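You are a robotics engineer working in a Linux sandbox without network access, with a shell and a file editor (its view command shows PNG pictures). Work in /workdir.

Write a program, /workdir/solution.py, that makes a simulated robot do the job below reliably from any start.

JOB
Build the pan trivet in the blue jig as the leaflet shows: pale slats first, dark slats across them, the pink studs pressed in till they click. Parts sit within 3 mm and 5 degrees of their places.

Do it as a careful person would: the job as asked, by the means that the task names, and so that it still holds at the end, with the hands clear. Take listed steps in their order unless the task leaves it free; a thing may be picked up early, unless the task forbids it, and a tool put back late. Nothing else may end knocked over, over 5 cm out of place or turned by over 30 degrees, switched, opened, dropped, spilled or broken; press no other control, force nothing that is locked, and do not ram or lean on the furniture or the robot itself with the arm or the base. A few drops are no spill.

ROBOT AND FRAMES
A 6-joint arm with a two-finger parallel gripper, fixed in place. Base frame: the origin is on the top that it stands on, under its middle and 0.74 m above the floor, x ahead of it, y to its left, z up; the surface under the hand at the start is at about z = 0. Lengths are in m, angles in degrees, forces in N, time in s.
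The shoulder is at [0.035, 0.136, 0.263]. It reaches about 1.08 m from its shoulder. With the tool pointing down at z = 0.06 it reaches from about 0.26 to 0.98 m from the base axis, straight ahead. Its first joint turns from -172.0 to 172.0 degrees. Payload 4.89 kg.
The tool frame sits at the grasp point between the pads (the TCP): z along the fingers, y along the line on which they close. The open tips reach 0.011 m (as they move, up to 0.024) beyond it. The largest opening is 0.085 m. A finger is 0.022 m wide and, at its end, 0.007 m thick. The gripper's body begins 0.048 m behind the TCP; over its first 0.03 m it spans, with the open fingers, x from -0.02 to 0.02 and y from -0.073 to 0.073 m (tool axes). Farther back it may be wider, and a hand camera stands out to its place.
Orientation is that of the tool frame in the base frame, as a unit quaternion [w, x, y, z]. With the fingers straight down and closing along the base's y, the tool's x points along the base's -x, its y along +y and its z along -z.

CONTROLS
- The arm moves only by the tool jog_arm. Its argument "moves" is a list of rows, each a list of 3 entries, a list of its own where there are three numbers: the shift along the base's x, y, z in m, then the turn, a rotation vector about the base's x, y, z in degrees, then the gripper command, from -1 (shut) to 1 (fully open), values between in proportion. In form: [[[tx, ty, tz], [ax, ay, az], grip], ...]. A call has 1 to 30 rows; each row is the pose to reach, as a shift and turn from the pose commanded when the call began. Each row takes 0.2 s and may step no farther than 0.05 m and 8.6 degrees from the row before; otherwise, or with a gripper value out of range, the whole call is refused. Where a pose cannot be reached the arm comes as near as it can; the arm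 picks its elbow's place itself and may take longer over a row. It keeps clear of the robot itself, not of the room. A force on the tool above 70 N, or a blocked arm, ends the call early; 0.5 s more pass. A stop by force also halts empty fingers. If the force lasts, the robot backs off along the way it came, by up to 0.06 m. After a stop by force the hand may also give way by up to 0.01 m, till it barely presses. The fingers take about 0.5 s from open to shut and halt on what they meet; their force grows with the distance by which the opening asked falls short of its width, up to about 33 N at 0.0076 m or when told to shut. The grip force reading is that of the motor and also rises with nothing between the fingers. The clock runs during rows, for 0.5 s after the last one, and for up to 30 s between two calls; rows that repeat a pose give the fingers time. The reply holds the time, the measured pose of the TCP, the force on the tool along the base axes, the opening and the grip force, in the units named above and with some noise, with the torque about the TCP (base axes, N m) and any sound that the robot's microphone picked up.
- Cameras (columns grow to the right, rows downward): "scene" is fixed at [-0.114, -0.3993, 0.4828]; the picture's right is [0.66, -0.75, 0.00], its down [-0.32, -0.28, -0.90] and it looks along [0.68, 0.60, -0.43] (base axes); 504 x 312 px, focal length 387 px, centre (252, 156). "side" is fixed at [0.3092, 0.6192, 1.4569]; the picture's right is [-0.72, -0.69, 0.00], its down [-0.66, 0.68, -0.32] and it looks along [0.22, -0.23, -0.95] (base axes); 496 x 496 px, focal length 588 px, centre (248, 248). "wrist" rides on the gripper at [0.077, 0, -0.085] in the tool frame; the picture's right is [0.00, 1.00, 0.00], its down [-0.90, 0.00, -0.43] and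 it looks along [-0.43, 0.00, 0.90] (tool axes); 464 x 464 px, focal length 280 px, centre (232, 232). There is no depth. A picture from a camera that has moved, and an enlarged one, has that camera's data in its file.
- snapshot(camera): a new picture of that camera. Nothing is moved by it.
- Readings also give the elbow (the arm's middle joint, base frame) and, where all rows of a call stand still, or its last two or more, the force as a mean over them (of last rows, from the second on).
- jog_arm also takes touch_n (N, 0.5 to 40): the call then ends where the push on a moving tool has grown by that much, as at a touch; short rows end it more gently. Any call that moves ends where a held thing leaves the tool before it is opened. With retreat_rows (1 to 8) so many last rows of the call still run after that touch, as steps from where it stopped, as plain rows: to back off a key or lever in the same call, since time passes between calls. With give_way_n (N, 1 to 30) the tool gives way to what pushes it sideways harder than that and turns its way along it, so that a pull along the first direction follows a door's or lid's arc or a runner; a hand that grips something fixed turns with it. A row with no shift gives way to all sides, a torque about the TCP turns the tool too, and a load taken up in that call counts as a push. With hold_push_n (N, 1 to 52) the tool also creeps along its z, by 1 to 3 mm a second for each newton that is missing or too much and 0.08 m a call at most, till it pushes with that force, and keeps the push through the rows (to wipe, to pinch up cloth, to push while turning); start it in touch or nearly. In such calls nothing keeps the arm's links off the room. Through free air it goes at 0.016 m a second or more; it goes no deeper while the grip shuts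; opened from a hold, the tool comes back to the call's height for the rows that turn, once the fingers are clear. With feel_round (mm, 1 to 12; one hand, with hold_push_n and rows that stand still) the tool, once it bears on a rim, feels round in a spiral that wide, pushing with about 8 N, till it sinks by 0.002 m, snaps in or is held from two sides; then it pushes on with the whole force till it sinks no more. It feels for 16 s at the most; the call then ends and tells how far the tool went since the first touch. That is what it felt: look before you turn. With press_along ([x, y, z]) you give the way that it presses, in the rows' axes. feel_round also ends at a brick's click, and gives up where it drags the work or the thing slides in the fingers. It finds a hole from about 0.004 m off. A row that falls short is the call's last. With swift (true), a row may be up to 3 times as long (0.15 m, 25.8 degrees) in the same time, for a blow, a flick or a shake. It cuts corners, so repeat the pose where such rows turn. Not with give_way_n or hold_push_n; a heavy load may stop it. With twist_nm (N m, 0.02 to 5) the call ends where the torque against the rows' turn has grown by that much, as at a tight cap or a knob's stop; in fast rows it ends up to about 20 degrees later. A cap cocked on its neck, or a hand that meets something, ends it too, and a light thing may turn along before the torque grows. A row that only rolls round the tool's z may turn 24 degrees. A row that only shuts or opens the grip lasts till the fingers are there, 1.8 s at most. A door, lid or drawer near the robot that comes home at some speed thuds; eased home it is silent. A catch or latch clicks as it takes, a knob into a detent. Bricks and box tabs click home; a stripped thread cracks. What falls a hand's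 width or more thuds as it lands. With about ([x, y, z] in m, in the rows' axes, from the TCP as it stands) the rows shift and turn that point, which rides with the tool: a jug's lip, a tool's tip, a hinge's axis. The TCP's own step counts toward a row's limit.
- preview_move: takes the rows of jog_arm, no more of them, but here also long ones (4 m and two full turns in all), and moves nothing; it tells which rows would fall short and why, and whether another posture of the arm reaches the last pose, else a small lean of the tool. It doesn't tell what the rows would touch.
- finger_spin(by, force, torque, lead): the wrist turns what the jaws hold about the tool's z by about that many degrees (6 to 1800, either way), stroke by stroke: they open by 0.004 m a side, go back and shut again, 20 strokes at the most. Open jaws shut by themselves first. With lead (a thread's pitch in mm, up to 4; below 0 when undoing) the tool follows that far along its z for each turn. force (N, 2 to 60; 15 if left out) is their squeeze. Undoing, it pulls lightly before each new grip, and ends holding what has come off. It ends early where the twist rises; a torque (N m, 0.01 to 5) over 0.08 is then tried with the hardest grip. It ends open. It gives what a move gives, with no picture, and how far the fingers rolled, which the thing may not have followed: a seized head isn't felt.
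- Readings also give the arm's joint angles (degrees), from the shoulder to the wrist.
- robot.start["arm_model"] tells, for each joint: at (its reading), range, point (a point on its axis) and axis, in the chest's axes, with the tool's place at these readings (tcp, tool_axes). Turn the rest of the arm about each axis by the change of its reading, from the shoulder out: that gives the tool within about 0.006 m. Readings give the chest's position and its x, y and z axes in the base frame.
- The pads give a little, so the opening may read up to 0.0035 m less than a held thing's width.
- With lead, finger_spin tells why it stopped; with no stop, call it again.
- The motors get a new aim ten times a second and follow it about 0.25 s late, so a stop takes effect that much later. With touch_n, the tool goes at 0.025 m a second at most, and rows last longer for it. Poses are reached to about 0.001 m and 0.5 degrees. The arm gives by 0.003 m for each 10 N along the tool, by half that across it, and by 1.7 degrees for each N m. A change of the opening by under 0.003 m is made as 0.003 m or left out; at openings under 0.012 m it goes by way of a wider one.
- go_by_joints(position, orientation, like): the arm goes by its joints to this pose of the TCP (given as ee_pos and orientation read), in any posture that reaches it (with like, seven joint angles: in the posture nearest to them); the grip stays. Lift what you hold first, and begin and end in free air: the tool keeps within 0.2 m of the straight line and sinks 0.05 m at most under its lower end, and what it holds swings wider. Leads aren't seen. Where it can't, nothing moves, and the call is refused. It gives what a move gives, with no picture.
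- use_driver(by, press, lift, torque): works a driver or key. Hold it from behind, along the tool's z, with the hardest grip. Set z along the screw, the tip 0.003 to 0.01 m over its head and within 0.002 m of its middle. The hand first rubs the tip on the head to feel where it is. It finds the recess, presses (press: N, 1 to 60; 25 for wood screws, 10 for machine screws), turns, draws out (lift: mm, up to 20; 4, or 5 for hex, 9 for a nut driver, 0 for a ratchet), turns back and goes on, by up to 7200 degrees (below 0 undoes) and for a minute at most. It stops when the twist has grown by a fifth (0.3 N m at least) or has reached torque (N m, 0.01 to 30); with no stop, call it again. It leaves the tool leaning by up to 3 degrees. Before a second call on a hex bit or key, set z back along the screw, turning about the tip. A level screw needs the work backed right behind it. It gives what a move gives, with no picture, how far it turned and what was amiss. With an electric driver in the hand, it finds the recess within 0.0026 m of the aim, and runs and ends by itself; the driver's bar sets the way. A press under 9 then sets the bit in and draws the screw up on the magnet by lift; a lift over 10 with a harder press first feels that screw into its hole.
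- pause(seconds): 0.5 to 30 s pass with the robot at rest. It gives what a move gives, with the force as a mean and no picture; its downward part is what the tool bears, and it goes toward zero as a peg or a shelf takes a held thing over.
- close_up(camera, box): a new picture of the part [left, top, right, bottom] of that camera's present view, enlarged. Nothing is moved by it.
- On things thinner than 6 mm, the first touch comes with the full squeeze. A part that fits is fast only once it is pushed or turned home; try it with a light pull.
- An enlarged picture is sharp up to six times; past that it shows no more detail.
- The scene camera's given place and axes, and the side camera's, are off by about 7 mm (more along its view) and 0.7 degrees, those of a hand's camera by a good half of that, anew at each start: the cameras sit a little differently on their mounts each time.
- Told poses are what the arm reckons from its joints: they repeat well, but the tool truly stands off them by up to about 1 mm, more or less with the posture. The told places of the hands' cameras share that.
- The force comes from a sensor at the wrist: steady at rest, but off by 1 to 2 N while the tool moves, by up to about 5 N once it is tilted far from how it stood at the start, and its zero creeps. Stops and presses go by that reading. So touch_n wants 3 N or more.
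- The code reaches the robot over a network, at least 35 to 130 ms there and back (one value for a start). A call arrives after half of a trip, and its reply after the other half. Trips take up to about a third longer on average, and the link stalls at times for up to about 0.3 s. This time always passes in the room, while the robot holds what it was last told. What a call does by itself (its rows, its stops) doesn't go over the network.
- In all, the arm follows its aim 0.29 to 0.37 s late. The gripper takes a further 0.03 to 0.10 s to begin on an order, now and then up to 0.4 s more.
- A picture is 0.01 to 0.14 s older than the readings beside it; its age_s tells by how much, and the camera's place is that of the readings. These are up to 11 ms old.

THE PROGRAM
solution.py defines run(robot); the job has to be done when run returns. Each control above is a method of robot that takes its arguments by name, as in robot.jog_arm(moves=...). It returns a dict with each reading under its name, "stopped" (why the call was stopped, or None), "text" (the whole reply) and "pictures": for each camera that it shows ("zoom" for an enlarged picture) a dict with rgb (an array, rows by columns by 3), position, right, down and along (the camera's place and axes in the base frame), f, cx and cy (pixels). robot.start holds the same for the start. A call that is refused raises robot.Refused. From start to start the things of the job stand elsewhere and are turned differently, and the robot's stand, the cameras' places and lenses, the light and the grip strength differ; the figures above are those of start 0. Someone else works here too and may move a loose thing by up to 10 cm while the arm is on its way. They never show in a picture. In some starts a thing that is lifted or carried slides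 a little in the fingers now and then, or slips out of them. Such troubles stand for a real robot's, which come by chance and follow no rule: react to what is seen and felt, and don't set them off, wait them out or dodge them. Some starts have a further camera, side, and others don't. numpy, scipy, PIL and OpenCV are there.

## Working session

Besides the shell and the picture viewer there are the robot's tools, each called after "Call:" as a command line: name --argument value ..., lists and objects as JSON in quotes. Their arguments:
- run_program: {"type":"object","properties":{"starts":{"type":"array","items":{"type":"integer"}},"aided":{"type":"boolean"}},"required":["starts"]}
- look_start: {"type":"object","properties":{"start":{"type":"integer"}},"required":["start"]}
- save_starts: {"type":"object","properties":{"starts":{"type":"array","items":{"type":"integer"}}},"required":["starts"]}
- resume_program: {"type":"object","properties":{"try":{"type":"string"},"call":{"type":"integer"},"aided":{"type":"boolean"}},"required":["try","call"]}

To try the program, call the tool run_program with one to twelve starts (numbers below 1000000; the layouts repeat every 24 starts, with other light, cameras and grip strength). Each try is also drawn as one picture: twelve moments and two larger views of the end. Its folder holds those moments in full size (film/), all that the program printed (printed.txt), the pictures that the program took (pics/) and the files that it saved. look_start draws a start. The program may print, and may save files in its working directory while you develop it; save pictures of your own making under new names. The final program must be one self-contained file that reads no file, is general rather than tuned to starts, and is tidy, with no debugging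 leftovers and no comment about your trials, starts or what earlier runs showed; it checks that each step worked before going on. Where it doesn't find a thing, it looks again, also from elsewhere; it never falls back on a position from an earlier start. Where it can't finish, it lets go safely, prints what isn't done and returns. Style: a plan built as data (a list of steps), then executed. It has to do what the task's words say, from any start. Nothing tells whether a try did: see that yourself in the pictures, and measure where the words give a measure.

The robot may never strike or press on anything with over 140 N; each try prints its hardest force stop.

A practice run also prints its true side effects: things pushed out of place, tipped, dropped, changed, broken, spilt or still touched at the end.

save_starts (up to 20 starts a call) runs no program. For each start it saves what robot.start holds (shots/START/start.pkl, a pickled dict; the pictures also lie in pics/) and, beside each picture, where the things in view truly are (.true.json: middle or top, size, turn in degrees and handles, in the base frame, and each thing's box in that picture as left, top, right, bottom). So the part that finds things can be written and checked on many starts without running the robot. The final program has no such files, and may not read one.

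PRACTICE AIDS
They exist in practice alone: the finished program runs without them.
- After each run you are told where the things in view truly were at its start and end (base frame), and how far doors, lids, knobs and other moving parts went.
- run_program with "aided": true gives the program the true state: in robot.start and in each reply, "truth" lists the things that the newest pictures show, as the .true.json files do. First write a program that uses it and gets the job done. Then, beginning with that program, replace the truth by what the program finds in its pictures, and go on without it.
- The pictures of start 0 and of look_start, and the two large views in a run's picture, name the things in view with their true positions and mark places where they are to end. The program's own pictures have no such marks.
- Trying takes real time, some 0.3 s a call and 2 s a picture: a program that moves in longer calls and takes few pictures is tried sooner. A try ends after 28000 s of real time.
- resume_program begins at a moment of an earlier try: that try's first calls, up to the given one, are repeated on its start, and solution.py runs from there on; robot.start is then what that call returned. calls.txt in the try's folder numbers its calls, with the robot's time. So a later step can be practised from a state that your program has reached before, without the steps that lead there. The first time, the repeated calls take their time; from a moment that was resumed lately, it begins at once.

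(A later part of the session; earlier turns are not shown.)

```bash
cd /workdir; cat dev/src/f_job.py
```

```text
# ---------------------------------------------------------------- the job

TABLE = Boxes.of((-2000, 2000, -2000, 2000, -100, 0))
LOW_AIR = Boxes.of((-2000, 2000, -2000, 2000, -100, SLAT_HEIGHT))

# In the jig's frame, whose y points away from the robot.
WALLS = Boxes.of((-1000, 1000, 420, 600, 0, 1500), (-1000, -820, -500, 500, 0, 1500), (820, 1000, -500, 500, 0, 1500))
WORK_AREA = (680, 440)
SURVEY = [(x, -20, 450) for x in (-420, -210, 0, 210, 420)]
WIDER_SURVEY = [(x, y, 330) for x, y in ((-560, 60), (-330, -200), (0, -240), (330, -200), (560, -60), (420, 170),
                                          (0, 60), (-380, 170))]
CALIBRATION = ((0, -30, 130, 90, 0), (70, -60, 70, 45, 0), (0, 0, 130, 0, 0), (-40, -30, 100, 0, -25),
               (0, -30, 80, 270, 0), (0, 0, 130, 180, 0), (-70, -60, 70, 135, 0), (0, -40, 110, 90, 25))

# The steps that have to be done again whenever parts may have moved unseen.
LISTED, CLEARED = "find the loose parts", "clear the jig of stray studs"


@dataclass(frozen=True)
class Seat:
    """A part's place in the trivet, in the jig's frame."""
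    colour: str
    size: int
    x: int
    y: int

    @property
    def kind(self):
        return self.colour, self.size

    def pose(self, jig):
        if self.colour == "pink":
            return jig @ shift(self.x, self.y, TRIVET_TOP)
        return jig @ shift(self.x, self.y, TRIVET_TOP - SLAT_HEIGHT / 2) @ turn("z", 90.0 * (self.colour == "dark"))

    def __str__(self):
        name = "stud" if self.colour == "pink" else f"{'long' if self.size == LONG else 'short'} {self.colour} slat"
        return f"{name} at ({self.x}, {self.y})"


@dataclass(frozen=True)
class Entry:
    """How a part goes in. Heights over its seat (mm): where it is free, below which it has entered,
    and the lowest that it is taken to; then the rows' step (mm) and the push (N) that ends them."""
    free: float
    entered: float
    lowest: float
    step: float
    force: float


ENTRIES = {"pale": Entry(27, 3.5, -2, 2, 10), "dark": Entry(27, 9, -2, 2, 10), "pink": Entry(12, 5.4, 2.5, 1, 7)}


def lies_in(part, home, above):
    """Whether a part lies the right way in the seat at this pose, or at most so many millimetres over it."""
    off = inv(home) @ part.pose
    x, y, z = off[:3, 3] / MM
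    aligned = off[2, 2] > 0.96 and (part.is_stud or abs(off[1, 0]) < 0.06)
    return aligned and np.hypot(x, y) < 3 and -3 < z < above


class Job:
    """What is known of the table, and the things that the robot can do there."""

    def __init__(self, robot, seats):
        self.robot, self.arm, self.eye = robot, Arm(robot), Eye()
        self.lens, self.seats, self.jig = robot.start["pictures"]["wrist"], seats, None
        self.room, self.tall, self.holes = TABLE, STAND, None
        self.loose, self.built, self.done = [], {}, set()
        self.held = self.grasp = None
        self.views, self.failed, self.random = [], [], np.random.default_rng(0)

    def parts(self, without=None):
        return [part for part in self.loose + list(self.built.values()) if part is not without]

    def obstacles(self, without=None):
        """The boxes round all things but one. Slats in the jig have some play sideways."""
        built = boxes_of(part for part in self.built.values() if part is not without).grown(np.array([0, -0.7, 0]))
        return self.room + built + boxes_of(part for part in self.loose if part is not without)

    def lacking(self):
        """How many parts of each kind are needed but not known of."""
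        return Counter(seat.kind for seat in self.seats) - Counter(part.kind for part in self.parts())

    def on_jig(self, part):
        return (np.abs(place(inv(self.jig), part.pose[:3, 3])[:2]) < np.array(PLATE[:2]) / 2 * MM).all()

    # ---- moving

    def travel(self, goal):
        """Takes the hand, with what it holds, to a pose by a free way. It waits a row at each corner."""
        arm = self.arm
        tool = hand_boxes(arm.width) + (self.held.body().at(inv(self.grasp)) if self.held else hand_boxes(arm.opening))
        way = route(arm.pose, goal, tool, self.obstacles() + LOW_AIR, self.random)
        if way is None:
            self.failed.append(goal)
            raise Trouble("there is no free way for the arm")
        legs = [line(a, b, 0.03 if self.held else 0.04) for a, b in zip([arm.pose, *way], way)]
        stopped = arm.follow(np.concatenate([poses for leg in legs for poses in (leg, leg[-1:])][:-1]))
        self.check_hold()
        if not stopped and distance(arm.pose, goal) > 2 * MM:
            stopped = arm.straight(goal)
        if stopped or distance(arm.pose, goal) > 4 * MM or angle(arm.pose, goal) > 2.5:
            self.failed.append(goal)
            raise Trouble(stopped or "the arm fell short")

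    def check_hold(self):
        """Makes sure that the part is still held. One that is not will first be sought where it was taken from."""
        if self.held and self.arm.width < 5:
            self.loose.append(replace(self.held, sure=False))
            self.held = None
            raise Trouble("the part slipped out of the fingers")

    def shunned(self, poses):
        """A cost for tool poses like those that went wrong before."""
        return sum(4.0 * ((distance(poses, bad) < 0.07) & (angle(poses, bad) < 12)) for bad in self.failed)

    def failures(self, part):
        """How often something went wrong where a part lies."""
        return sum(distance(part.pose, bad) < 0.035 for bad in self.failed)

    # ---- looking

    def picture(self, point=None, width=None):
        """A new view from where the hand is; with a point, an enlargement so many millimetres wide round it."""
        if point is None:
            shot = self.robot.snapshot(camera="wrist")["pictures"]["wrist"]
        else:
            lens = self.lens
            x, y, z = place(inv(self.arm.pose @ self.eye.mount), point)
            half = int(np.clip(width * MM / 2 * lens["f"] / z, 40, 200))
            middle = np.array([x, y]) / z * lens["f"] + [lens["cx"], lens["cy"]]
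            u, v = np.clip(middle, half, np.array(lens["rgb"].shape[1::-1]) - half).astype(int).tolist()
            shot = self.robot.close_up(camera="wrist", box=[u - half, v - half, u + half, v + half])["pictures"]["zoom"]
        view = View(self.eye, shot, self.arm.pose[:3, 3], self.arm.width)
        return view if self.held else view.screen(self.tall)

    def go_and_see(self, point, range_, facing=None, way=-UP):
        """Brings the camera so many millimetres from a point, looking as nearly along `way` as it can.

        With `facing`, the picture's upright lies along that heading or against it."""
        spins = np.arange(0, 360, 15.0) if facing is None else facing + np.array([-15, 0, 15, 165, 180, 195])
        spin, roll, pitch, nearer = grid(spins, (-25, -12, 0, 12, 25), np.arange(-50, 31, 10), (1, 0.8))
        axes = turn("z", spin) @ turn("x", roll) @ turn("y", pitch) @ DOWN
        rays = axes[:, :3, :3] @ unit(np.array([-0.18, 0.0, 1.0]))
        eyes = point - rays * (range_ * nearer * MM)[:, None]
        poses = moved(axes, eyes - axes[:, :3, :3] @ CAMERA[:3, 3])
        gaps = clearance(poses, hand_boxes(self.arm.opening), self.obstacles() + LOW_AIR)
        cost = 25 * (1 - rays @ way) + 5 * (1 - nearer) + effort(self.arm.pose, poses) + self.shunned(poses)
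        if facing is not None:
            cost += 2 * np.abs(np.sin(np.radians(spin - facing)))
        around = point + np.array([[1, 0, 0], [-1, 0, 0], [0, 1, 0], [0, -1, 0]]) * 0.012
        for i in sorted(np.nonzero(gaps > 0.018)[0], key=cost.__getitem__):
            if not hidden(around, eyes[i], self.tall).any():
                self.travel(poses[i])
                return True
        return False

    def spot_jig(self, views, chart):
        """Takes the jig to be where the blue plate shows on the chart, if it does."""
        self.eye.tint = table_tint(views)
        for _, pose, _ in chart.rectangles(views, "blue", [PLATE], 0.6)[:1]:
            self.jig = pose if pose[:2, 1] @ (pose[:2, 3] - SHOULDER[:2]) > 0 else pose @ turn("z", 180.0)

    def find_jig(self):
        """Looks from above to both sides of where the hand began till the blue plate shows, then faces it.

        Before it rises, the arm swings away from the pole of the fixed cameras."""
        arm, start, chart = self.arm, self.robot.start, Chart(np.eye(4), (1000, 1000), 5, PLATE[2])
        views = [View(self.eye, start["pictures"]["wrist"], start["ee_pos"], FULL_OPENING).screen(STAND)]
        middle = max(bearing(views[0].tool), LEAST_BEARING)
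        arm.swing_to(middle)
        arm.rise(max(380 - arm.pose[2, 3] / MM, 0), 0.04)
        outlook = shift(self.random.uniform(420, 470), 0, 420) @ turn("y", 15.0) @ DOWN
        arm.straight(moved(turn("z", middle) @ outlook, SHOULDER * [1, 1, 0]))
        for aside in (0, -20, 20, -40, 40):
            arm.swing_to(middle + aside)
            views.append(self.picture())
            self.spot_jig(views, chart)
            if self.jig is not None:
                arm.swing_to(bearing(self.jig))
                self.spot_jig(views + [self.picture()], chart)
                self.room = TABLE + (WALLS + Boxes.of((-400, 400, 170, 420, 0, 280))).at(self.jig)
                return
        raise Trouble("the jig is not in sight")

    def overview(self, spots):
        """Pictures from high over these spots (x, y, range) of the jig's frame, a little elsewhere each time."""
        self.arm.opening = FULL_OPENING
        spots = spots + self.random.uniform(-35, 35, np.shape(spots))
        ends = length(place(self.jig, spots[[0, -1]] * MM) - self.arm.pose[:3, 3])
        views = []
        for x, y, range_ in spots if ends[0] < ends[1] else spots[::-1]:
            if self.go_and_see(place(self.jig, np.array([x, y, 0]) * MM), range_, heading(self.jig)):
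                views.append(self.picture())
        if not views:
            raise Trouble("the table cannot be seen from above")
        return views

    def map_room(self):
        """Finds what stands fixed on the table, and measures the camera's mount on the jig."""
        views = self.overview(SURVEY)
        self.spot_jig(views, Chart(self.jig, (300, 300), 3, PLATE[2]))
        foot = find_leaflet(views, self.jig)
        if foot is None:
            views += self.overview(WIDER_SURVEY)
            foot = find_leaflet(views, self.jig)
        leaflet = Boxes.of((-350, 350, 200, 420, 0, 280)).at(self.jig) if foot is None else leaflet_boxes(foot)
        self.tall = STAND + leaflet.grown(3)
        self.room = TABLE + (WALLS + jig_boxes()).at(self.jig) + leaflet.grown(8)
        close = [min(views, key=lambda view: length((view.camera - self.jig)[:2, 3]))]
        for x, y, z, spin, lean in CALIBRATION:
            poses = self.jig @ shift(x, y, z) @ turn("z", spin + np.array([0.0, 15, -15])) @ turn("y", lean) @ DOWN
            for pose in poses[clearance(poses, hand_boxes(FULL_OPENING), self.room + LOW_AIR) > 0.018][:1]:
                self.travel(pose)
                close.append(self.picture())
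        jig, misfit = calibrate(self.eye, close, self.jig)
        if misfit > 0.6 or len(close) < 6:
            raise Trouble("the jig's edges do not fit the pictures")
        self.jig, self.views = jig, [view.screen(self.tall) for view in views]
        blue = Chart(jig, WORK_AREA, 3, RACK[2]).rectangles(views, "blue", [PLATE, RACK], 0.65)
        racks = [fit_rack(self.eye, views, pose) for size, pose, _ in blue if size == RACK]
        self.room = TABLE + (WALLS + jig_boxes()).at(jig) + leaflet.grown(8)
        self.room = sum((block(RACK).at(rack) for rack in racks), self.room)
        self.holes = np.array([rack @ shift(x, 0, RACK[2]) for rack in racks for x in RACK_HOLES]
                              + [seat.pose(jig) for seat in self.seats if seat.colour == "pink"])

    def list_parts(self, views):
        """Lists the loose parts that these views show: those that still lie as they did, then the others."""
        self.loose = [part for part in self.loose if not part.is_stud
                      and track(views, part, np.array(RESTING) / 3, (2,), self.parts(part))[1] > 0.7]
        guesses = []
        for height in SLAT_LEVELS:
            kinds = [kind for kind in self.lacking() if kind[0] != "pink"]
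            found = find_slats(views, Chart(self.jig, WORK_AREA, 2, height), kinds, self.parts(), 0.4)
            if height == SLAT_LEVELS[0]:
                likely = [slat for score, slat in found if score > 0.6]
                for slat in likely:
                    settle_slat(views, slat, self.parts() + [other for other in likely if other is not slat])
                self.loose += [slat for slat in likely if slat.sure]
            guesses += [(score, slat) for score, slat in found if not slat.sure]
        for _, slat in sorted(guesses, key=lambda guess: -guess[0]):
            apart = all(length((slat.pose - other.pose)[:2, 3]) > 0.03 for other in self.loose if not other.sure)
            if apart and slat.kind in self.lacking():
                self.loose.append(slat)
        self.loose += find_studs(views, self.jig, WORK_AREA, self.parts())

    def survey(self):
        """With an empty hand, finds a loose part for each seat that is still empty, looking further if need be."""
        self.empty_hand()
        views, self.views = self.views or self.overview(SURVEY), []
        self.list_parts(views)
        if self.lacking():
            self.list_parts(views + self.overview(WIDER_SURVEY))

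    def examine_slat(self, slat):
        """Finds how a slat lies, from both its sides; tells whether it was found."""
        middle, across = slat.pose[:3, 3], unit(np.cross(UP, slat.pose[:3, 0]))
        self.arm.opening = FULL_OPENING
        views = [self.picture() for side in (-0.45, 0.45) if self.go_and_see(middle, 280, way=unit(side * across - UP))]
        if views:
            slat.pose, share = locate_slat(views, slat, self.parts(slat))
            slat.sure = share > 0.5
        return slat.sure

    def examine_stud(self, stud):
        """Finds how a stud lies, from above and, unless it plainly lies on the table, also from the side.

        After each failure at its place, that is another side."""
        middle, others, views, found = stud.pose[:3, 3], self.parts(stud), [], False
        across = place(turn("z", 135.0 * self.failures(stud)), unit(np.cross(UP, middle)))
        for side in (0, 1):
            if self.go_and_see(middle, 190, way=unit(side * across - UP)):
                views.append(self.picture(middle, 75))
                pose, share = locate_stud(views, stud, others)
                if share > 0.55:
                    stud.pose, found = pose, True
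                if found:
                    settle_stud(views, stud, others, self.obstacles(without=stud), self.holes, 0.8 * max(share, 0.5))
                if stud.sure and abs(stud.pose[2, 2]) < 0.1 and stud.pose[2, 3] < (HEAD_RADIUS + 2) * MM:
< truncated lines 284-386 >
...t, grasp
        lifted = moved(pick.tool, WAY_UP)
        arm.follow(np.concatenate([lifted[None], line(lifted, pick.tool @ WAY_IN, 0.015)]))
        self.check_hold()
        return pick.goal

    def look_in_hand(self):
        """Measures how the held part sits between the fingers.

        The pads hide a stud's width, so its distance along the line of sight is taken to be as it was."""
        view = self.picture((self.arm.pose @ inv(self.grasp))[:3, 3], 45) if self.held.is_stud else self.picture()
        part = self.held.at(view.tool @ inv(self.grasp))
        if part.is_stud:
            pose, share = track([view], part, PINCHED, (40, 20, 13), axes=(view.tool @ turn("y", -36.0))[:3, :3])
        else:
            pose, share = track([view], part, IN_HAND, (30, 15, 6, 3, 2), self.parts(), view.tool[:3, :3])
        if share < 0.5:
            raise Trouble("the part in the hand does not look as it should")
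        self.grasp = inv(pose) @ view.tool

    def let_go(self):
        """Opens the fingers where the held part is and draws them back; returns the part."""
        arm, part, self.held = self.arm, self.held, None
        part.pose = arm.pose @ inv(self.grasp)
        arm.grip(arm.width + 9)
        arm.straight(arm.aimed() @ WAY_IN, 0.02)
        return part

    def free_spots(self, part, rest):
        """Poses in which a part may rest on a bare piece of the table, with a cost for each."""
        x, y, spin = grid(np.arange(-400, 401, 40), np.arange(-220, 61, 40), np.arange(0, 360, 30))
        spots = self.jig @ shift(x, y) @ turn("z", spin) @ rest
        things = self.obstacles(without=part) + STAND.grown(110)
        gaps = part.body().at(spots).gap(things[1:], cap=0.07)
        costs = 8 * distance(spots, part.pose) + 6 * distance(spots, self.jig) - 80 * (gaps - 0.07)
        good = sorted(np.nonzero(gaps > 0.02)[0], key=costs.__getitem__)
        return spots[good], costs[good]

    def put_down(self, goal, measure):
        """Leaves the held part on the table, if asked after a look at how it sits in the hand."""
        arm = self.arm
        self.travel(moved(goal @ self.grasp, 0.04 * UP))
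        if measure:
            self.look_in_hand()
        arm.straight(moved(goal @ self.grasp, 0.015 * UP), 0.02)
        arm.straight(moved(goal @ self.grasp, -3 * MM * UP), 0.0015, touch_n=3)
        self.check_hold()
        part = self.let_go()
        part.sure = measure
        self.loose.append(part)

    def set_aside(self, part, grasps):
        """Moves a part, as it lies, to a bare spot; tells whether there was a way."""
        spots, costs = self.free_spots(part, max(part.rests(), key=lambda rest: rest[2, :3] @ part.pose[2, :3]))
        apart = np.nonzero(distance(spots, part.pose) > 0.04)[0][:100]
        goal = self.take(part, grasps, spots[apart], costs[apart], 2) if len(apart) else None
        if goal is not None:
            self.put_down(goal, measure=False)
        return goal is not None

    def restage(self, part):
        """Moves a part to a bare spot, resting so that it can be taken from there for its seat.

        A slat that lies on a wrong side is first stood on its end: then any of its sides can be gripped.
        A stud that stands on its head is let go a little over the table, which leaves room for the fingers.
        What has no room to be turned is moved as it lies."""
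        standing = not part.is_stud and max(abs(part.pose[2, 0]), part.pose[2, 2]) < 0.7
        spots, costs = self.free_spots(part, shift(z=part.size / 2) @ turn("y", -90.0) if standing else part.rests()[0])
        grasps = slat_grasps(part, [0], [-45, 45], [14]) if standing else fitting_grasps(part.at(spots[0]))
        wanted = grasps.poses[np.abs(lean_of(spots[:1] @ grasps.poses) - 45 * (standing or part.is_stud)) < 12]
        others, hand = self.obstacles(without=part), hand_boxes(30)
        handy = [i for i, tools in enumerate(spots[:200, None] @ wanted)
                 if ((clearance(tools, hand, others) > MM) & (strain(tools) == 0)).mean() > 0.4][:60]
        goals = moved(spots[handy], 8 * MM * UP * (part.is_stud and part.pose[2, 2] < -0.5))
        goal = self.take(part, carrying_grasps, goals, costs[handy], 2) if handy else None
        if goal is None:
            return self.set_aside(part, carrying_grasps)
        self.put_down(goal, measure=standing)
        return True

    def draw_clear(self, slat):
        """Presses on a slat's top and draws it away from what it lies against; tells whether there was room."""
        arm, things = self.arm, self.obstacles(without=slat)[1:]
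        ways = turn("z", np.arange(0, 360, 15.0))[:, :3, 0] * 0.03
        here, halfway, there = (slat.body().at(moved(slat.pose, share * ways)).gap(things) for share in (0, 0.3, 1))
        gains = np.where(halfway > np.minimum(here, 0) - MM, there - here, 0)
        if gains.max() < 5 * MM:
            return False
        tooth = (slat.pose @ shift(PITCH / 2))[:3, 3] + slat.boxes().extents()[0] * UP
        self.touch_top(self.stand_over(frame(turn("z", heading(slat.pose))[:3, :3], tooth)), 4)
        arm.straight(moved(arm.aimed(), ways[gains.argmax()]), 0.004, hold_push_n=6)
        arm.rise(40)
        slat.pose, slat.sure = moved(slat.pose, ways[gains.argmax()]), False
        return True

    def make_room(self, part):
        """Frees a part that cannot be gripped, by moving a loose neighbour or else the part; tells whether it could."""
        body = part.body().at(part.pose[None])
        gaps = {other: body.gap(other.boxes())[0] for other in self.loose if other is not part}
        neighbours = [other for other in sorted(gaps, key=gaps.get) if gaps[other] < 0.02]
        for other in neighbours:
            self.examine(other)
            if self.set_aside(other, carrying_grasps):
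                return True
        return any(self.draw_clear(slat) for slat in neighbours + [part] if not slat.is_stud)

    def empty_hand(self):
        """Lifts the hand clear of the table, and puts down what it holds."""
        arm = self.arm
        if arm.pose[2, 3] < 0.1:
            arm.rise(30)
        if self.held and arm.width < 5:
            self.held = None
        if self.held:
            options = [self.free_spots(self.held.at(arm.pose @ inv(self.grasp)), rest) for rest in self.held.rests()]
            spots, costs = (np.concatenate([option[k][:500] for option in options]) for k in (0, 1))
            tools = spots @ self.grasp
            costs = costs + self.cost_at(tools, self.obstacles(), 2) + effort(arm.pose, tools) + lean_of(tools) / 10
            if not np.isfinite(costs).any():
                raise Trouble("there is no spot to put the part down")
            self.put_down(spots[costs.argmin()], measure=False)

    def fetch(self, seat, goals, above):
        """Takes the handiest loose part for a seat and returns the one of the goals that it is to go to.

        If the part turns out to lie in the seat already, it stays there and None is returned."""
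        parts = [part for part in self.loose if part.kind == seat.kind]
        for part in sorted(parts, key=lambda p: distance(p.pose, goals[0]) - 5 * p.pose[2, 3] + 0.2 * self.failures(p)):
            part.sure = part.sure and not self.failures(part)
            for _ in range(8):
                self.examine(part)
                if self.adopt(part, [seat], above + 2):
                    return None
                goal = self.take(part, fitting_grasps, goals, 0.0, above)
                if goal is not None:
                    return goal
                if not (self.restage(part) or self.make_room(part)):
                    break
        raise Trouble("no part for it can be taken" if parts else "no part for it is in sight")

    # ---- building

    def stand_over(self, top):
        """Brings the shut fingers, pointing down, over a level top; returns their pose for touching it."""
        self.arm.opening = 0
        tools = top @ turn("z", np.arange(0, 360, 90.0)) @ FINGERS_BACK
        tool = tools[(effort(self.arm.pose, tools) + self.cost_at(tools, self.obstacles(), 25)).argmin()]
        self.travel(moved(tool, 0.03 * UP))
        return tool

    def touch_top(self, tool, force):
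        """Comes down till the fingertips press with this force; returns how far above the pose they stop (mm)."""
        self.arm.straight(moved(tool, 0.013 * UP), 0.02)
        self.arm.straight(moved(tool, -0.008 * UP), 0.0012, touch_n=force)
        return (self.arm.pose[2, 3] - tool[2, 3]) / MM

    def insert(self, goal, entry):
        """Lowers the held part into its seat. Where it catches on the rim, it feels round for the way in."""
        arm = self.arm

        def entered():
            self.check_hold()
            return (arm.pose[2, 3] - tool[2, 3]) / MM < entry.entered

        self.travel(moved(goal @ self.grasp, (entry.free + 10) * MM * UP))
        for spiral in (2, 3, 5):
            self.look_in_hand()
            tool = goal @ self.grasp
            arm.straight(moved(tool, entry.free * MM * UP), 0.01)
            self.check_hold()
            arm.straight(moved(tool, entry.lowest * MM * UP), entry.step * MM, touch_n=entry.force)
            if not entered():
                arm.follow(arm.aimed()[None], hold_push_n=9, feel_round=spiral, press_along=(-UP).tolist())
            if entered():
                return
            arm.rise(entry.free + 5, 0.01)
        raise Trouble("the part does not find its way into the seat")

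    def fill(self, seat, spins, above):
        """Sets a part into a seat, turned by any of these angles; tells whether the seat was empty till now."""
        home = seat.pose(self.jig)
        goal = None if seat in self.built else self.fetch(seat, home @ turn("z", spins), above)
        if goal is not None:
            self.insert(goal, ENTRIES[seat.colour])
            self.built[seat] = self.let_go()
        self.built[seat].pose = home
        return goal is not None

    def lay_slat(self, seat):
        """Puts a slat into its seat, presses it down, and feels that it lies at the trivet's height.

        A slat that is laid again may bring studs with it, so the parts are then listed anew."""
        home, dark = seat.pose(self.jig), seat.colour == "dark"
        self.fill(seat, np.array([0.0, 180.0]), 11 if dark else 0)
        height = self.touch_top(self.stand_over(home @ shift(0 if dark else PITCH / 2, 0, SLAT_HEIGHT / 2)), 15)
        self.arm.rise(45)
        if abs(height) > 2.2:
            self.unbuild(seat)
            raise Trouble(f"the slat's top is {height:.1f} mm off the trivet's height")
        if self.arm.clicks:
            self.done -= {LISTED, CLEARED}

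    def unbuild(self, seat):
        """Counts the part in a seat as loose again, and returns it. The studs in a slat will have to be found anew."""
        part = self.built.pop(seat)
        part.sure = False
        self.loose.append(part)
        gone = {other for other in self.built if (seat.colour, other.colour) == ("dark", "pink") and other.x == seat.x}
        self.built = {other: self.built[other] for other in self.built if other not in gone}
        self.done -= gone | {seat}
        return part

    def dig_out(self, stud):
        """Sets aside a stud that lies on the jig, lifting out the dark slats beside it if they are in the way."""
        while not any(self.set_aside(stud, grasps) for grasps in (carrying_grasps, lambda s: lane_grasps(s, self.jig))):
            body = stud.body().at(stud.pose[None])
            gaps = {part: body.gap(part.boxes())[0] for part in self.parts() if part.colour == "dark"}
            if min(gaps.values(), default=np.inf) > 0.02:
                self.failed.append(stud.pose)
                raise Trouble("a stud on the jig cannot be reached")
            slat, stud.sure = min(gaps, key=gaps.get), False
            for seat in [seat for seat, part in self.built.items() if part is slat]:
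                self.unbuild(seat).sure = True
            self.examine(slat)
            if not self.set_aside(slat, fitting_grasps):
                raise Trouble("the slat beside a fallen stud cannot be lifted out")
            self.examine(stud)

    def clear_jig(self):
        """Sorts out the loose studs on the jig: those that stand in a hole stay, the others are taken off."""
        studs = [part for part in self.loose if part.is_stud and self.on_jig(part)]
        for stud in studs:
            self.examine(stud)
        for stud in [stud for stud in studs if not self.adopt(stud, self.seats, 7)]:
            self.dig_out(stud)

    def press_in_stud(self, seat):
        """Sets a stud into its hole and presses it till it clicks.

        One that was found in its hole may be home already: then it bears the full push at the right height."""
        arm, hole, clicks = self.arm, seat.pose(self.jig), self.arm.clicks
        found = not self.fill(seat, np.arange(0, 360, 15.0), 7)
        stud = self.built[seat]
        tool = self.stand_over(hole @ shift(z=HEAD_HEIGHT))
        view = self.picture(hole[:3, 3], 50)
        pose, share = track([view], stud.at(moved(hole, MM * UP)), (2, 2, 2, 5, 5, 5), (30, 14, 7, 5), self.parts(stud))
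        if share < 0.6 or not lies_in(stud.at(pose), hole, 7):
            self.unbuild(seat)
            raise Trouble("the stud does not stand in its hole")
        height = self.touch_top(tool, 4)
        rest, pushed = arm.reply["force"][2], 0
        while arm.clicks == clicks and arm.reply["force"][2] - rest < 52 and pushed < 27:
            arm.rise(-3, 0.0015)
            pushed += 3
        arm.rise(45 + pushed)
        if arm.clicks == clicks and not (found and abs(height) < 2.2):
            raise Trouble("no click was heard")

    def inspect(self):
        """Looks at the trivet from above and makes sure that each part lies in its place."""
        self.arm.opening = FULL_OPENING
        facings = heading(self.jig) + np.array([0, 90])
        views = [self.picture() for facing in facings if self.go_and_see(self.jig[:3, 3], 290, facing)]
        amiss = []
        for seat, part in self.built.items():
            pose, share = track(views, part, np.array(RESTING) / 3, (4, 2, 2), self.parts(part))
            if share < 0.45 or not lies_in(part.at(pose), seat.pose(self.jig), 2):
                amiss.append(seat)
        for seat in amiss:
            if seat in self.built:
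                self.unbuild(seat)
        if amiss:
            raise Trouble("not in place: " + ", ".join(map(str, amiss)))

    def withdraw(self):
        """Leaves the hand empty and well above the work. What cannot be put aside is set down where it is."""
        arm = self.arm
        try:
            self.empty_hand()
        except (Trouble, self.robot.Refused):
            if self.held:
                arm.straight(moved(arm.aimed(), -arm.pose[2, 3] * UP), 0.004, touch_n=4)
                self.let_go()
        arm.rise(max(120 - arm.pose[2, 3] / MM, 0))
```

```bash
cd /workdir; sed -n 280,392p dev/src/f_job.py; cat dev/src/e_grasp.py; cat dev/insstat.py
```

```text
                    stud.pose, found = pose, True
                if found:
                    settle_stud(views, stud, others, self.obstacles(without=stud), self.holes, 0.8 * max(share, 0.5))
                if stud.sure and abs(stud.pose[2, 2]) < 0.1 and stud.pose[2, 3] < (HEAD_RADIUS + 2) * MM:
                    break
        return found

    def examine(self, part):
        """Makes sure of how a part lies."""
        if not (part.sure or (self.examine_stud if part.is_stud else self.examine_slat)(part)):
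            self.failed.append(part.pose)
            raise Trouble("the part is not where it was")

    def adopt(self, part, seats, above):
        """Counts a loose part as built in if it lies in one of these seats; tells whether it does."""
        for seat in seats:
            if seat.kind == part.kind and seat not in self.built and lies_in(part, seat.pose(self.jig), above):
                self.loose.remove(part)
                self.built[seat] = part
                return True
        return False

    # ---- taking and putting

    def choose(self, part, grasps, goals, goal_costs, above):
        """The best way to take a part and bring it to one of the goals, or None.

        The goals differ by level shifts and turns. The hand needs room from `above` millimetres over them."""
        around, others = self.obstacles(), self.obstacles(without=part)
        starts, start_costs = stances(part, grasps.rolls)
        tools, costs = (starts[:, None] @ grasps.poses).reshape(-1, 4, 4), (start_costs[:, None] + grasps.costs).ravel()
        which = np.tile(np.arange(len(grasps.costs)), len(starts))
        ends = moved(goals[0] @ grasps.poses, above * MM * UP)
        possible = (lean_of(ends) < 66) & (hand_boxes(25).at(ends).gap(TABLE) > 0.6 * MM)
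        usable = np.nonzero((lean_of(tools) < 66) & possible[which])[0]
        usable = usable[hand_boxes(15).at(tools[usable]).gap(others) > 0.6 * MM]
        if not len(usable):
            return None
        tools, costs, which = tools[usable], costs[usable], which[usable]
        openings, taking = grasps.openings, []
        for opening in openings:
            hand = hand_boxes(opening)
            gaps = np.where(hand.at(tools).gap(part.boxes()) > 2 * MM, clearance(tools, hand, others), -1)
            for poses in (tools @ shift(z=-15), tools @ WAY_IN, moved(tools, WAY_UP)):
                good = np.nonzero(gaps > 0)[0]
                gaps[good] = np.minimum(gaps[good], clearance(poses[good], hand, around) + MM)
            taking.append(crowding(gaps) + (openings[0] - opening) / 5)
        costs += np.min(taking, axis=0) + effort(self.arm.pose, tools) + self.shunned(tools) - 3 * self.faces(tools)
        best, least = None, np.inf
        for i in np.argsort(costs)[:60]:
            if costs[i] < least:
                grasp = grasps.poses[which[i]]
                putting = self.cost_at(goals @ grasp, others, above) + goal_costs + effort(tools[i], goals @ grasp)
                if costs[i] + putting.min() < least:
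                    least = costs[i] + putting.min()
                    best = Pick(tools[i], openings[np.argmin([t[i] for t in taking])], grasp, goals[putting.argmin()])
        return best

    def faces(self, tools):
        """Whether the hand stands on the way in to these poses."""
        return (distance(self.arm.pose, tools @ WAY_IN) < 0.015) & (angle(self.arm.pose, tools) < 12)

    def cost_at(self, tools, obstacles, above):
        """The cost of letting go with the tool at these poses."""
        stages = (moved(tools, above * MM * UP), moved(tools, 0.04 * UP), moved(tools, above * MM * UP) @ WAY_IN)
        gaps = np.min([clearance(poses, hand_boxes(25), obstacles) for poses in stages], axis=0)
        return crowding(gaps) + self.shunned(tools)

    def take(self, part, grasps, goals, goal_costs, above):
        """Grips a part so that it can go to one of the goals, and returns that goal; None if there is no way.

        The grasp is chosen again after a last look from the way in, which cannot tell how far off a stud is."""
        arm = self.arm
        for looks in range(4):
            pick = self.choose(part, grasps(part), goals, goal_costs, above)
            if pick is None:
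                return None
            arm.opening = pick.opening
            if looks and self.faces(pick.tool):
                break
            self.travel(pick.tool @ WAY_IN)
            view = self.picture(part.pose[:3, 3], 60) if part.is_stud else self.picture()
            doubt, reaches = RESTING if part.sure else ANYHOW, (14, 7, 4, 4 if part.is_stud else 2)
            pose, share = track([view], part, doubt, reaches, self.parts(part))
            if share < (0.4 if self.on_jig(part) else 0.62):
                self.failed.append(part.pose)
                part.sure = False
                raise Trouble("the part is not where it was")
            if part.is_stud and part.sure:
                sight = unit((pose - view.camera)[:3, 3])
                pose = moved(pose, -sight * [1, 1, 0] * dot(sight, (pose - part.pose)[:3, 3]))
            part.pose = pose
        else:
            raise Trouble("the part does not stay where it is seen")
        if not arm.straight(pick.tool @ shift(z=-35)):
            arm.straight(pick.tool, 0.004, touch_n=5)
        grasp, arrived = pick.grasp @ inv(pick.tool) @ arm.pose, distance(arm.pose, pick.tool) < 2.5 * MM
        if arrived:
            arm.grip(0)
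        if not (arrived and 6 < arm.width < 25):
            self.failed.append(pick.tool)
            part.sure = False
            arm.grip(pick.opening)
            arm.straight(pick.tool @ WAY_IN, 0.02)
            raise Trouble("the fingers did not close on the part" if arrived else "the fingers met something")
        self.loose.remove(part)
        self.held, self.grasp = part, grasp
        lifted = moved(pick.tool, WAY_UP)
        arm.follow(np.concatenate([lifted[None], line(lifted, pick.tool @ WAY_IN, 0.015)]))
        self.check_hold()
        return pick.goal

    def look_in_hand(self):


# ---------------------------------------------------------------- choosing grasps

PAD_HALF = 11
FINGERS_BACK = DOWN @ shift(z=-fingertip(0))
WAY_IN, WAY_UP = shift(z=-50), 15 * MM * UP


@dataclass
class Grasps:
    """Tool poses in a part's frame with a cost for each, by how much the tool may roll sideways (degrees),
    and the openings that it may come with (mm)."""
    poses: np.ndarray
    costs: np.ndarray
    rolls: tuple = (0,)
    openings: tuple = (30, 23)


@dataclass
class Pick:
    """How to take a part and where to: the tool's pose on it, and that pose in the part's frame once held."""
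    tool: np.ndarray
    opening: float
    grasp: np.ndarray
    goal: np.ndarray


def slat_grasps(slat, sides, pitches, depths):
    """Grasps on a slat's teeth from these sides (degrees round it), with the tool pitched along it and
    the pads reaching so deep. The camera is to be over the slat's near end."""
    spots = [s for s in (-60, -20, 20, 60) if abs(s) < slat.size / 2]
    side, along, pitch, depth = grid(sides, spots, pitches, depths)
    top = np.where(side % 180, SLAT_WIDTH, SLAT_HEIGHT) / 2
    height = top - depth + PAD_HALF * np.abs(np.sin(np.radians(pitch)))
    grasps = turn("x", side) @ shift(along, 0, height) @ turn("y", pitch) @ FINGERS_BACK
    cameras = grasps @ CAMERA
    end = (inv(cameras) @ shift(-slat.size / 2))[:, :3, 3]
    unseen = (end[:, 1] / end[:, 2] < -0.7) | (end[:, 1] / end[:, 2] > 0)
    beyond = cameras[:, 0, 3] < -slat.size / 2 * MM
    return Grasps(grasps, np.abs(along) / 25 + np.abs(pitch) / 8 + (max(depths) - depth) / 2 + 8 * unseen + 2 * beyond)


def fitting_grasps(part):
    """The grasps with which a part can be put into its seat.

    A stud is held across its head with its pin left free. A lying one is taken with the tool
    leaning one way, and set in with it leaning the other way."""
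    if part.colour == "pale":
        return slat_grasps(part, [0], np.arange(-30, 31, 10), [14])
    if part.colour == "dark":
        return slat_grasps(part, [0], [-10, 0, 10], [7])
    if part.pose[2, 2] > 0.9:
        spin, lean = grid(np.arange(0, 360, 15), (0, 15, 30))
        tips = turn("z", spin) @ shift(-5.0 * (lean > 0), 0, 2 + PAD_HALF * np.sin(np.radians(lean)))
        return Grasps(tips @ turn("y", lean) @ FINGERS_BACK, lean / 8)
    lean, flip = grid((30, 37, 45, 52, 60), (0, 180))
    tips = shift(PAD_HALF * np.cos(np.radians(lean)) + 1.2 - HEAD_RADIUS, 0, PAD_HALF * np.sin(np.radians(lean)) - 3.5)
    return Grasps(tips @ turn("y", lean) @ turn("z", flip) @ FINGERS_BACK, np.abs(lean - 45) / 10)


def carrying_grasps(part):
    """Grasps that hold a part anyhow, to turn it over or to move it to a place with more room."""
    if not part.is_stud:
        grasps = slat_grasps(part, [0, 90, 180, 270], np.arange(-50, 51, 10), [14, 11])
        return replace(grasps, rolls=(0, -8, 8, -15, 15, -22, 22))
    spin, lean, slide, depth = grid(np.arange(0, 360, 7.5), np.arange(-60, 61, 7.5), np.arange(-10.5, 11, 1.5), (2, 5))
    middle = place(part.pose, np.array([0, 0, 3 * MM]))
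    level = frame(turn("z", heading(part.pose @ turn("z", 90.0)))[:3, :3], middle)
    tools = level @ turn("z", spin) @ turn("y", lean) @ shift(slide, 0, -depth) @ FINGERS_BACK
    awry = np.abs(np.sin(np.radians(2 * spin))) * 4 + np.abs(np.cos(np.radians(spin)))
    return Grasps(inv(part.pose) @ tools, awry + np.abs(lean) / 15 + np.abs(slide) / 6 + (slide / 6) ** 4 + (depth < 5))


def lane_grasps(stud, jig):
    """Grasps from straight above on a stud that lies between two pale slats, where the pads just fit."""
    (x, y, _), (_, _, z) = place(inv(jig) @ stud.pose, np.outer([1, HEAD_HEIGHT / 2], UP) * MM) / MM
    spin, depth = grid((90, 270), np.arange(-2, 8))
    tools = jig @ shift(x, (y // PITCH + 0.5) * PITCH, z - depth) @ turn("z", spin) @ FINGERS_BACK
    return Grasps(inv(stud.pose) @ tools, np.abs(depth - 5) / 2, openings=(36, 30, 23))


def stances(part, rolls):
    """Poses from which a part may be taken alike, with a cost for each.

    A slat that is gripped with the tool rolled sideways more or less rights itself between the pads."""
    if part.is_stud:
        return part.pose[None], np.zeros(1)
    spin, roll = grid((0, 180), rolls)
    pivot = moved(part.pose, 6 * MM * UP)
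    return pivot @ turn("x", roll) @ inv(pivot) @ part.pose @ turn("z", spin), np.abs(roll) / 4


def lean_of(poses):
    return np.degrees(np.arccos(np.clip(-poses[..., 2, 2], -1, 1)))


def crowding(gaps):
    """The cost of passing so near to things."""
    return np.where(gaps < 0.6 * MM, np.inf, 1.5 * np.maximum(4 - gaps / MM, 0))


def strain(poses):
    """The cost of having a joint near its limit at these poses."""
    margins = np.abs(solve_arm(poses)[0][..., None] - JOINT_LIMITS).min((1, 2))
    return np.maximum(10 - margins, 0) / 4


def effort(start, poses):
    """The cost of the joints' way from one pose to each of the others, and of their standing there."""
    return np.abs(solve_arm(poses)[0] - solve_arm(start[None])[0]).max(-1) / 150 + strain(poses)
import re,glob,sys,numpy as np,collections
rows=[]
for f in sorted(sum((glob.glob(f'/workdir/runs/{p}*/trace.txt') for p in sys.argv[1:]),[])):
    L=open(f,errors='ignore').read().split('\n')
    for i,l in enumerate(L):
        if 'look_in_hand<insert<fill pink' not in l: continue
        c=next((m for x in L[i::-1] if (m:=re.search(r'choose pink open \d+ lean (\d+)/(\d+) camup (\S+) tip \[(.*?)\]',x))),None)
        seq=[]
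        for x in L[i+1:i+4]:
            m=re.search(r'insert<fill<press_in_stud err \[(.*?)\] F \[(.*?)\] w(\S+) ?(.*)',x)
            if not m: break
            seq.append((float(m.group(1).split()[2]),float(m.group(3)),m.group(4)[:60]))
        if not seq or not c: continue
        up=float(c.group(4).split()[0])<=0 and int(c.group(1))<32 and abs(int(c.group(1))-int(c.group(2)))<6
        rows.append((f.split('/')[3],'up' if up else 'flip' if float(c.group(3))<0 else 'steep',int(c.group(2)),seq))
for k in('up','steep','flip'):
    R=[r for r in rows if r[1]==k]; h=np.array([r[3][0][0]+2.5 for r in R])
    print(k,len(R),'heights',dict(sorted(collections.Counter(np.round(h*2)/2).items())).__repr__().replace('np.float64',''))
    print('   felt',sum(len(r[3])>1 for r in R),'popped',sum(any(s[1]<5 for s in r[3]) for r in R))
    for r in R:
        if len(r[3])>1 or r[3][0][1]<5: print('     ',r[0],r[2],'h %.1f w%.0f'%(r[3][0][0]+2.5,r[3][0][1]),*[' -> h %.1f w%.0f %s'%(r[3][0][0]+2.5+s[0],s[1],s[2][17:50]) for s in r[3][1:]])
```

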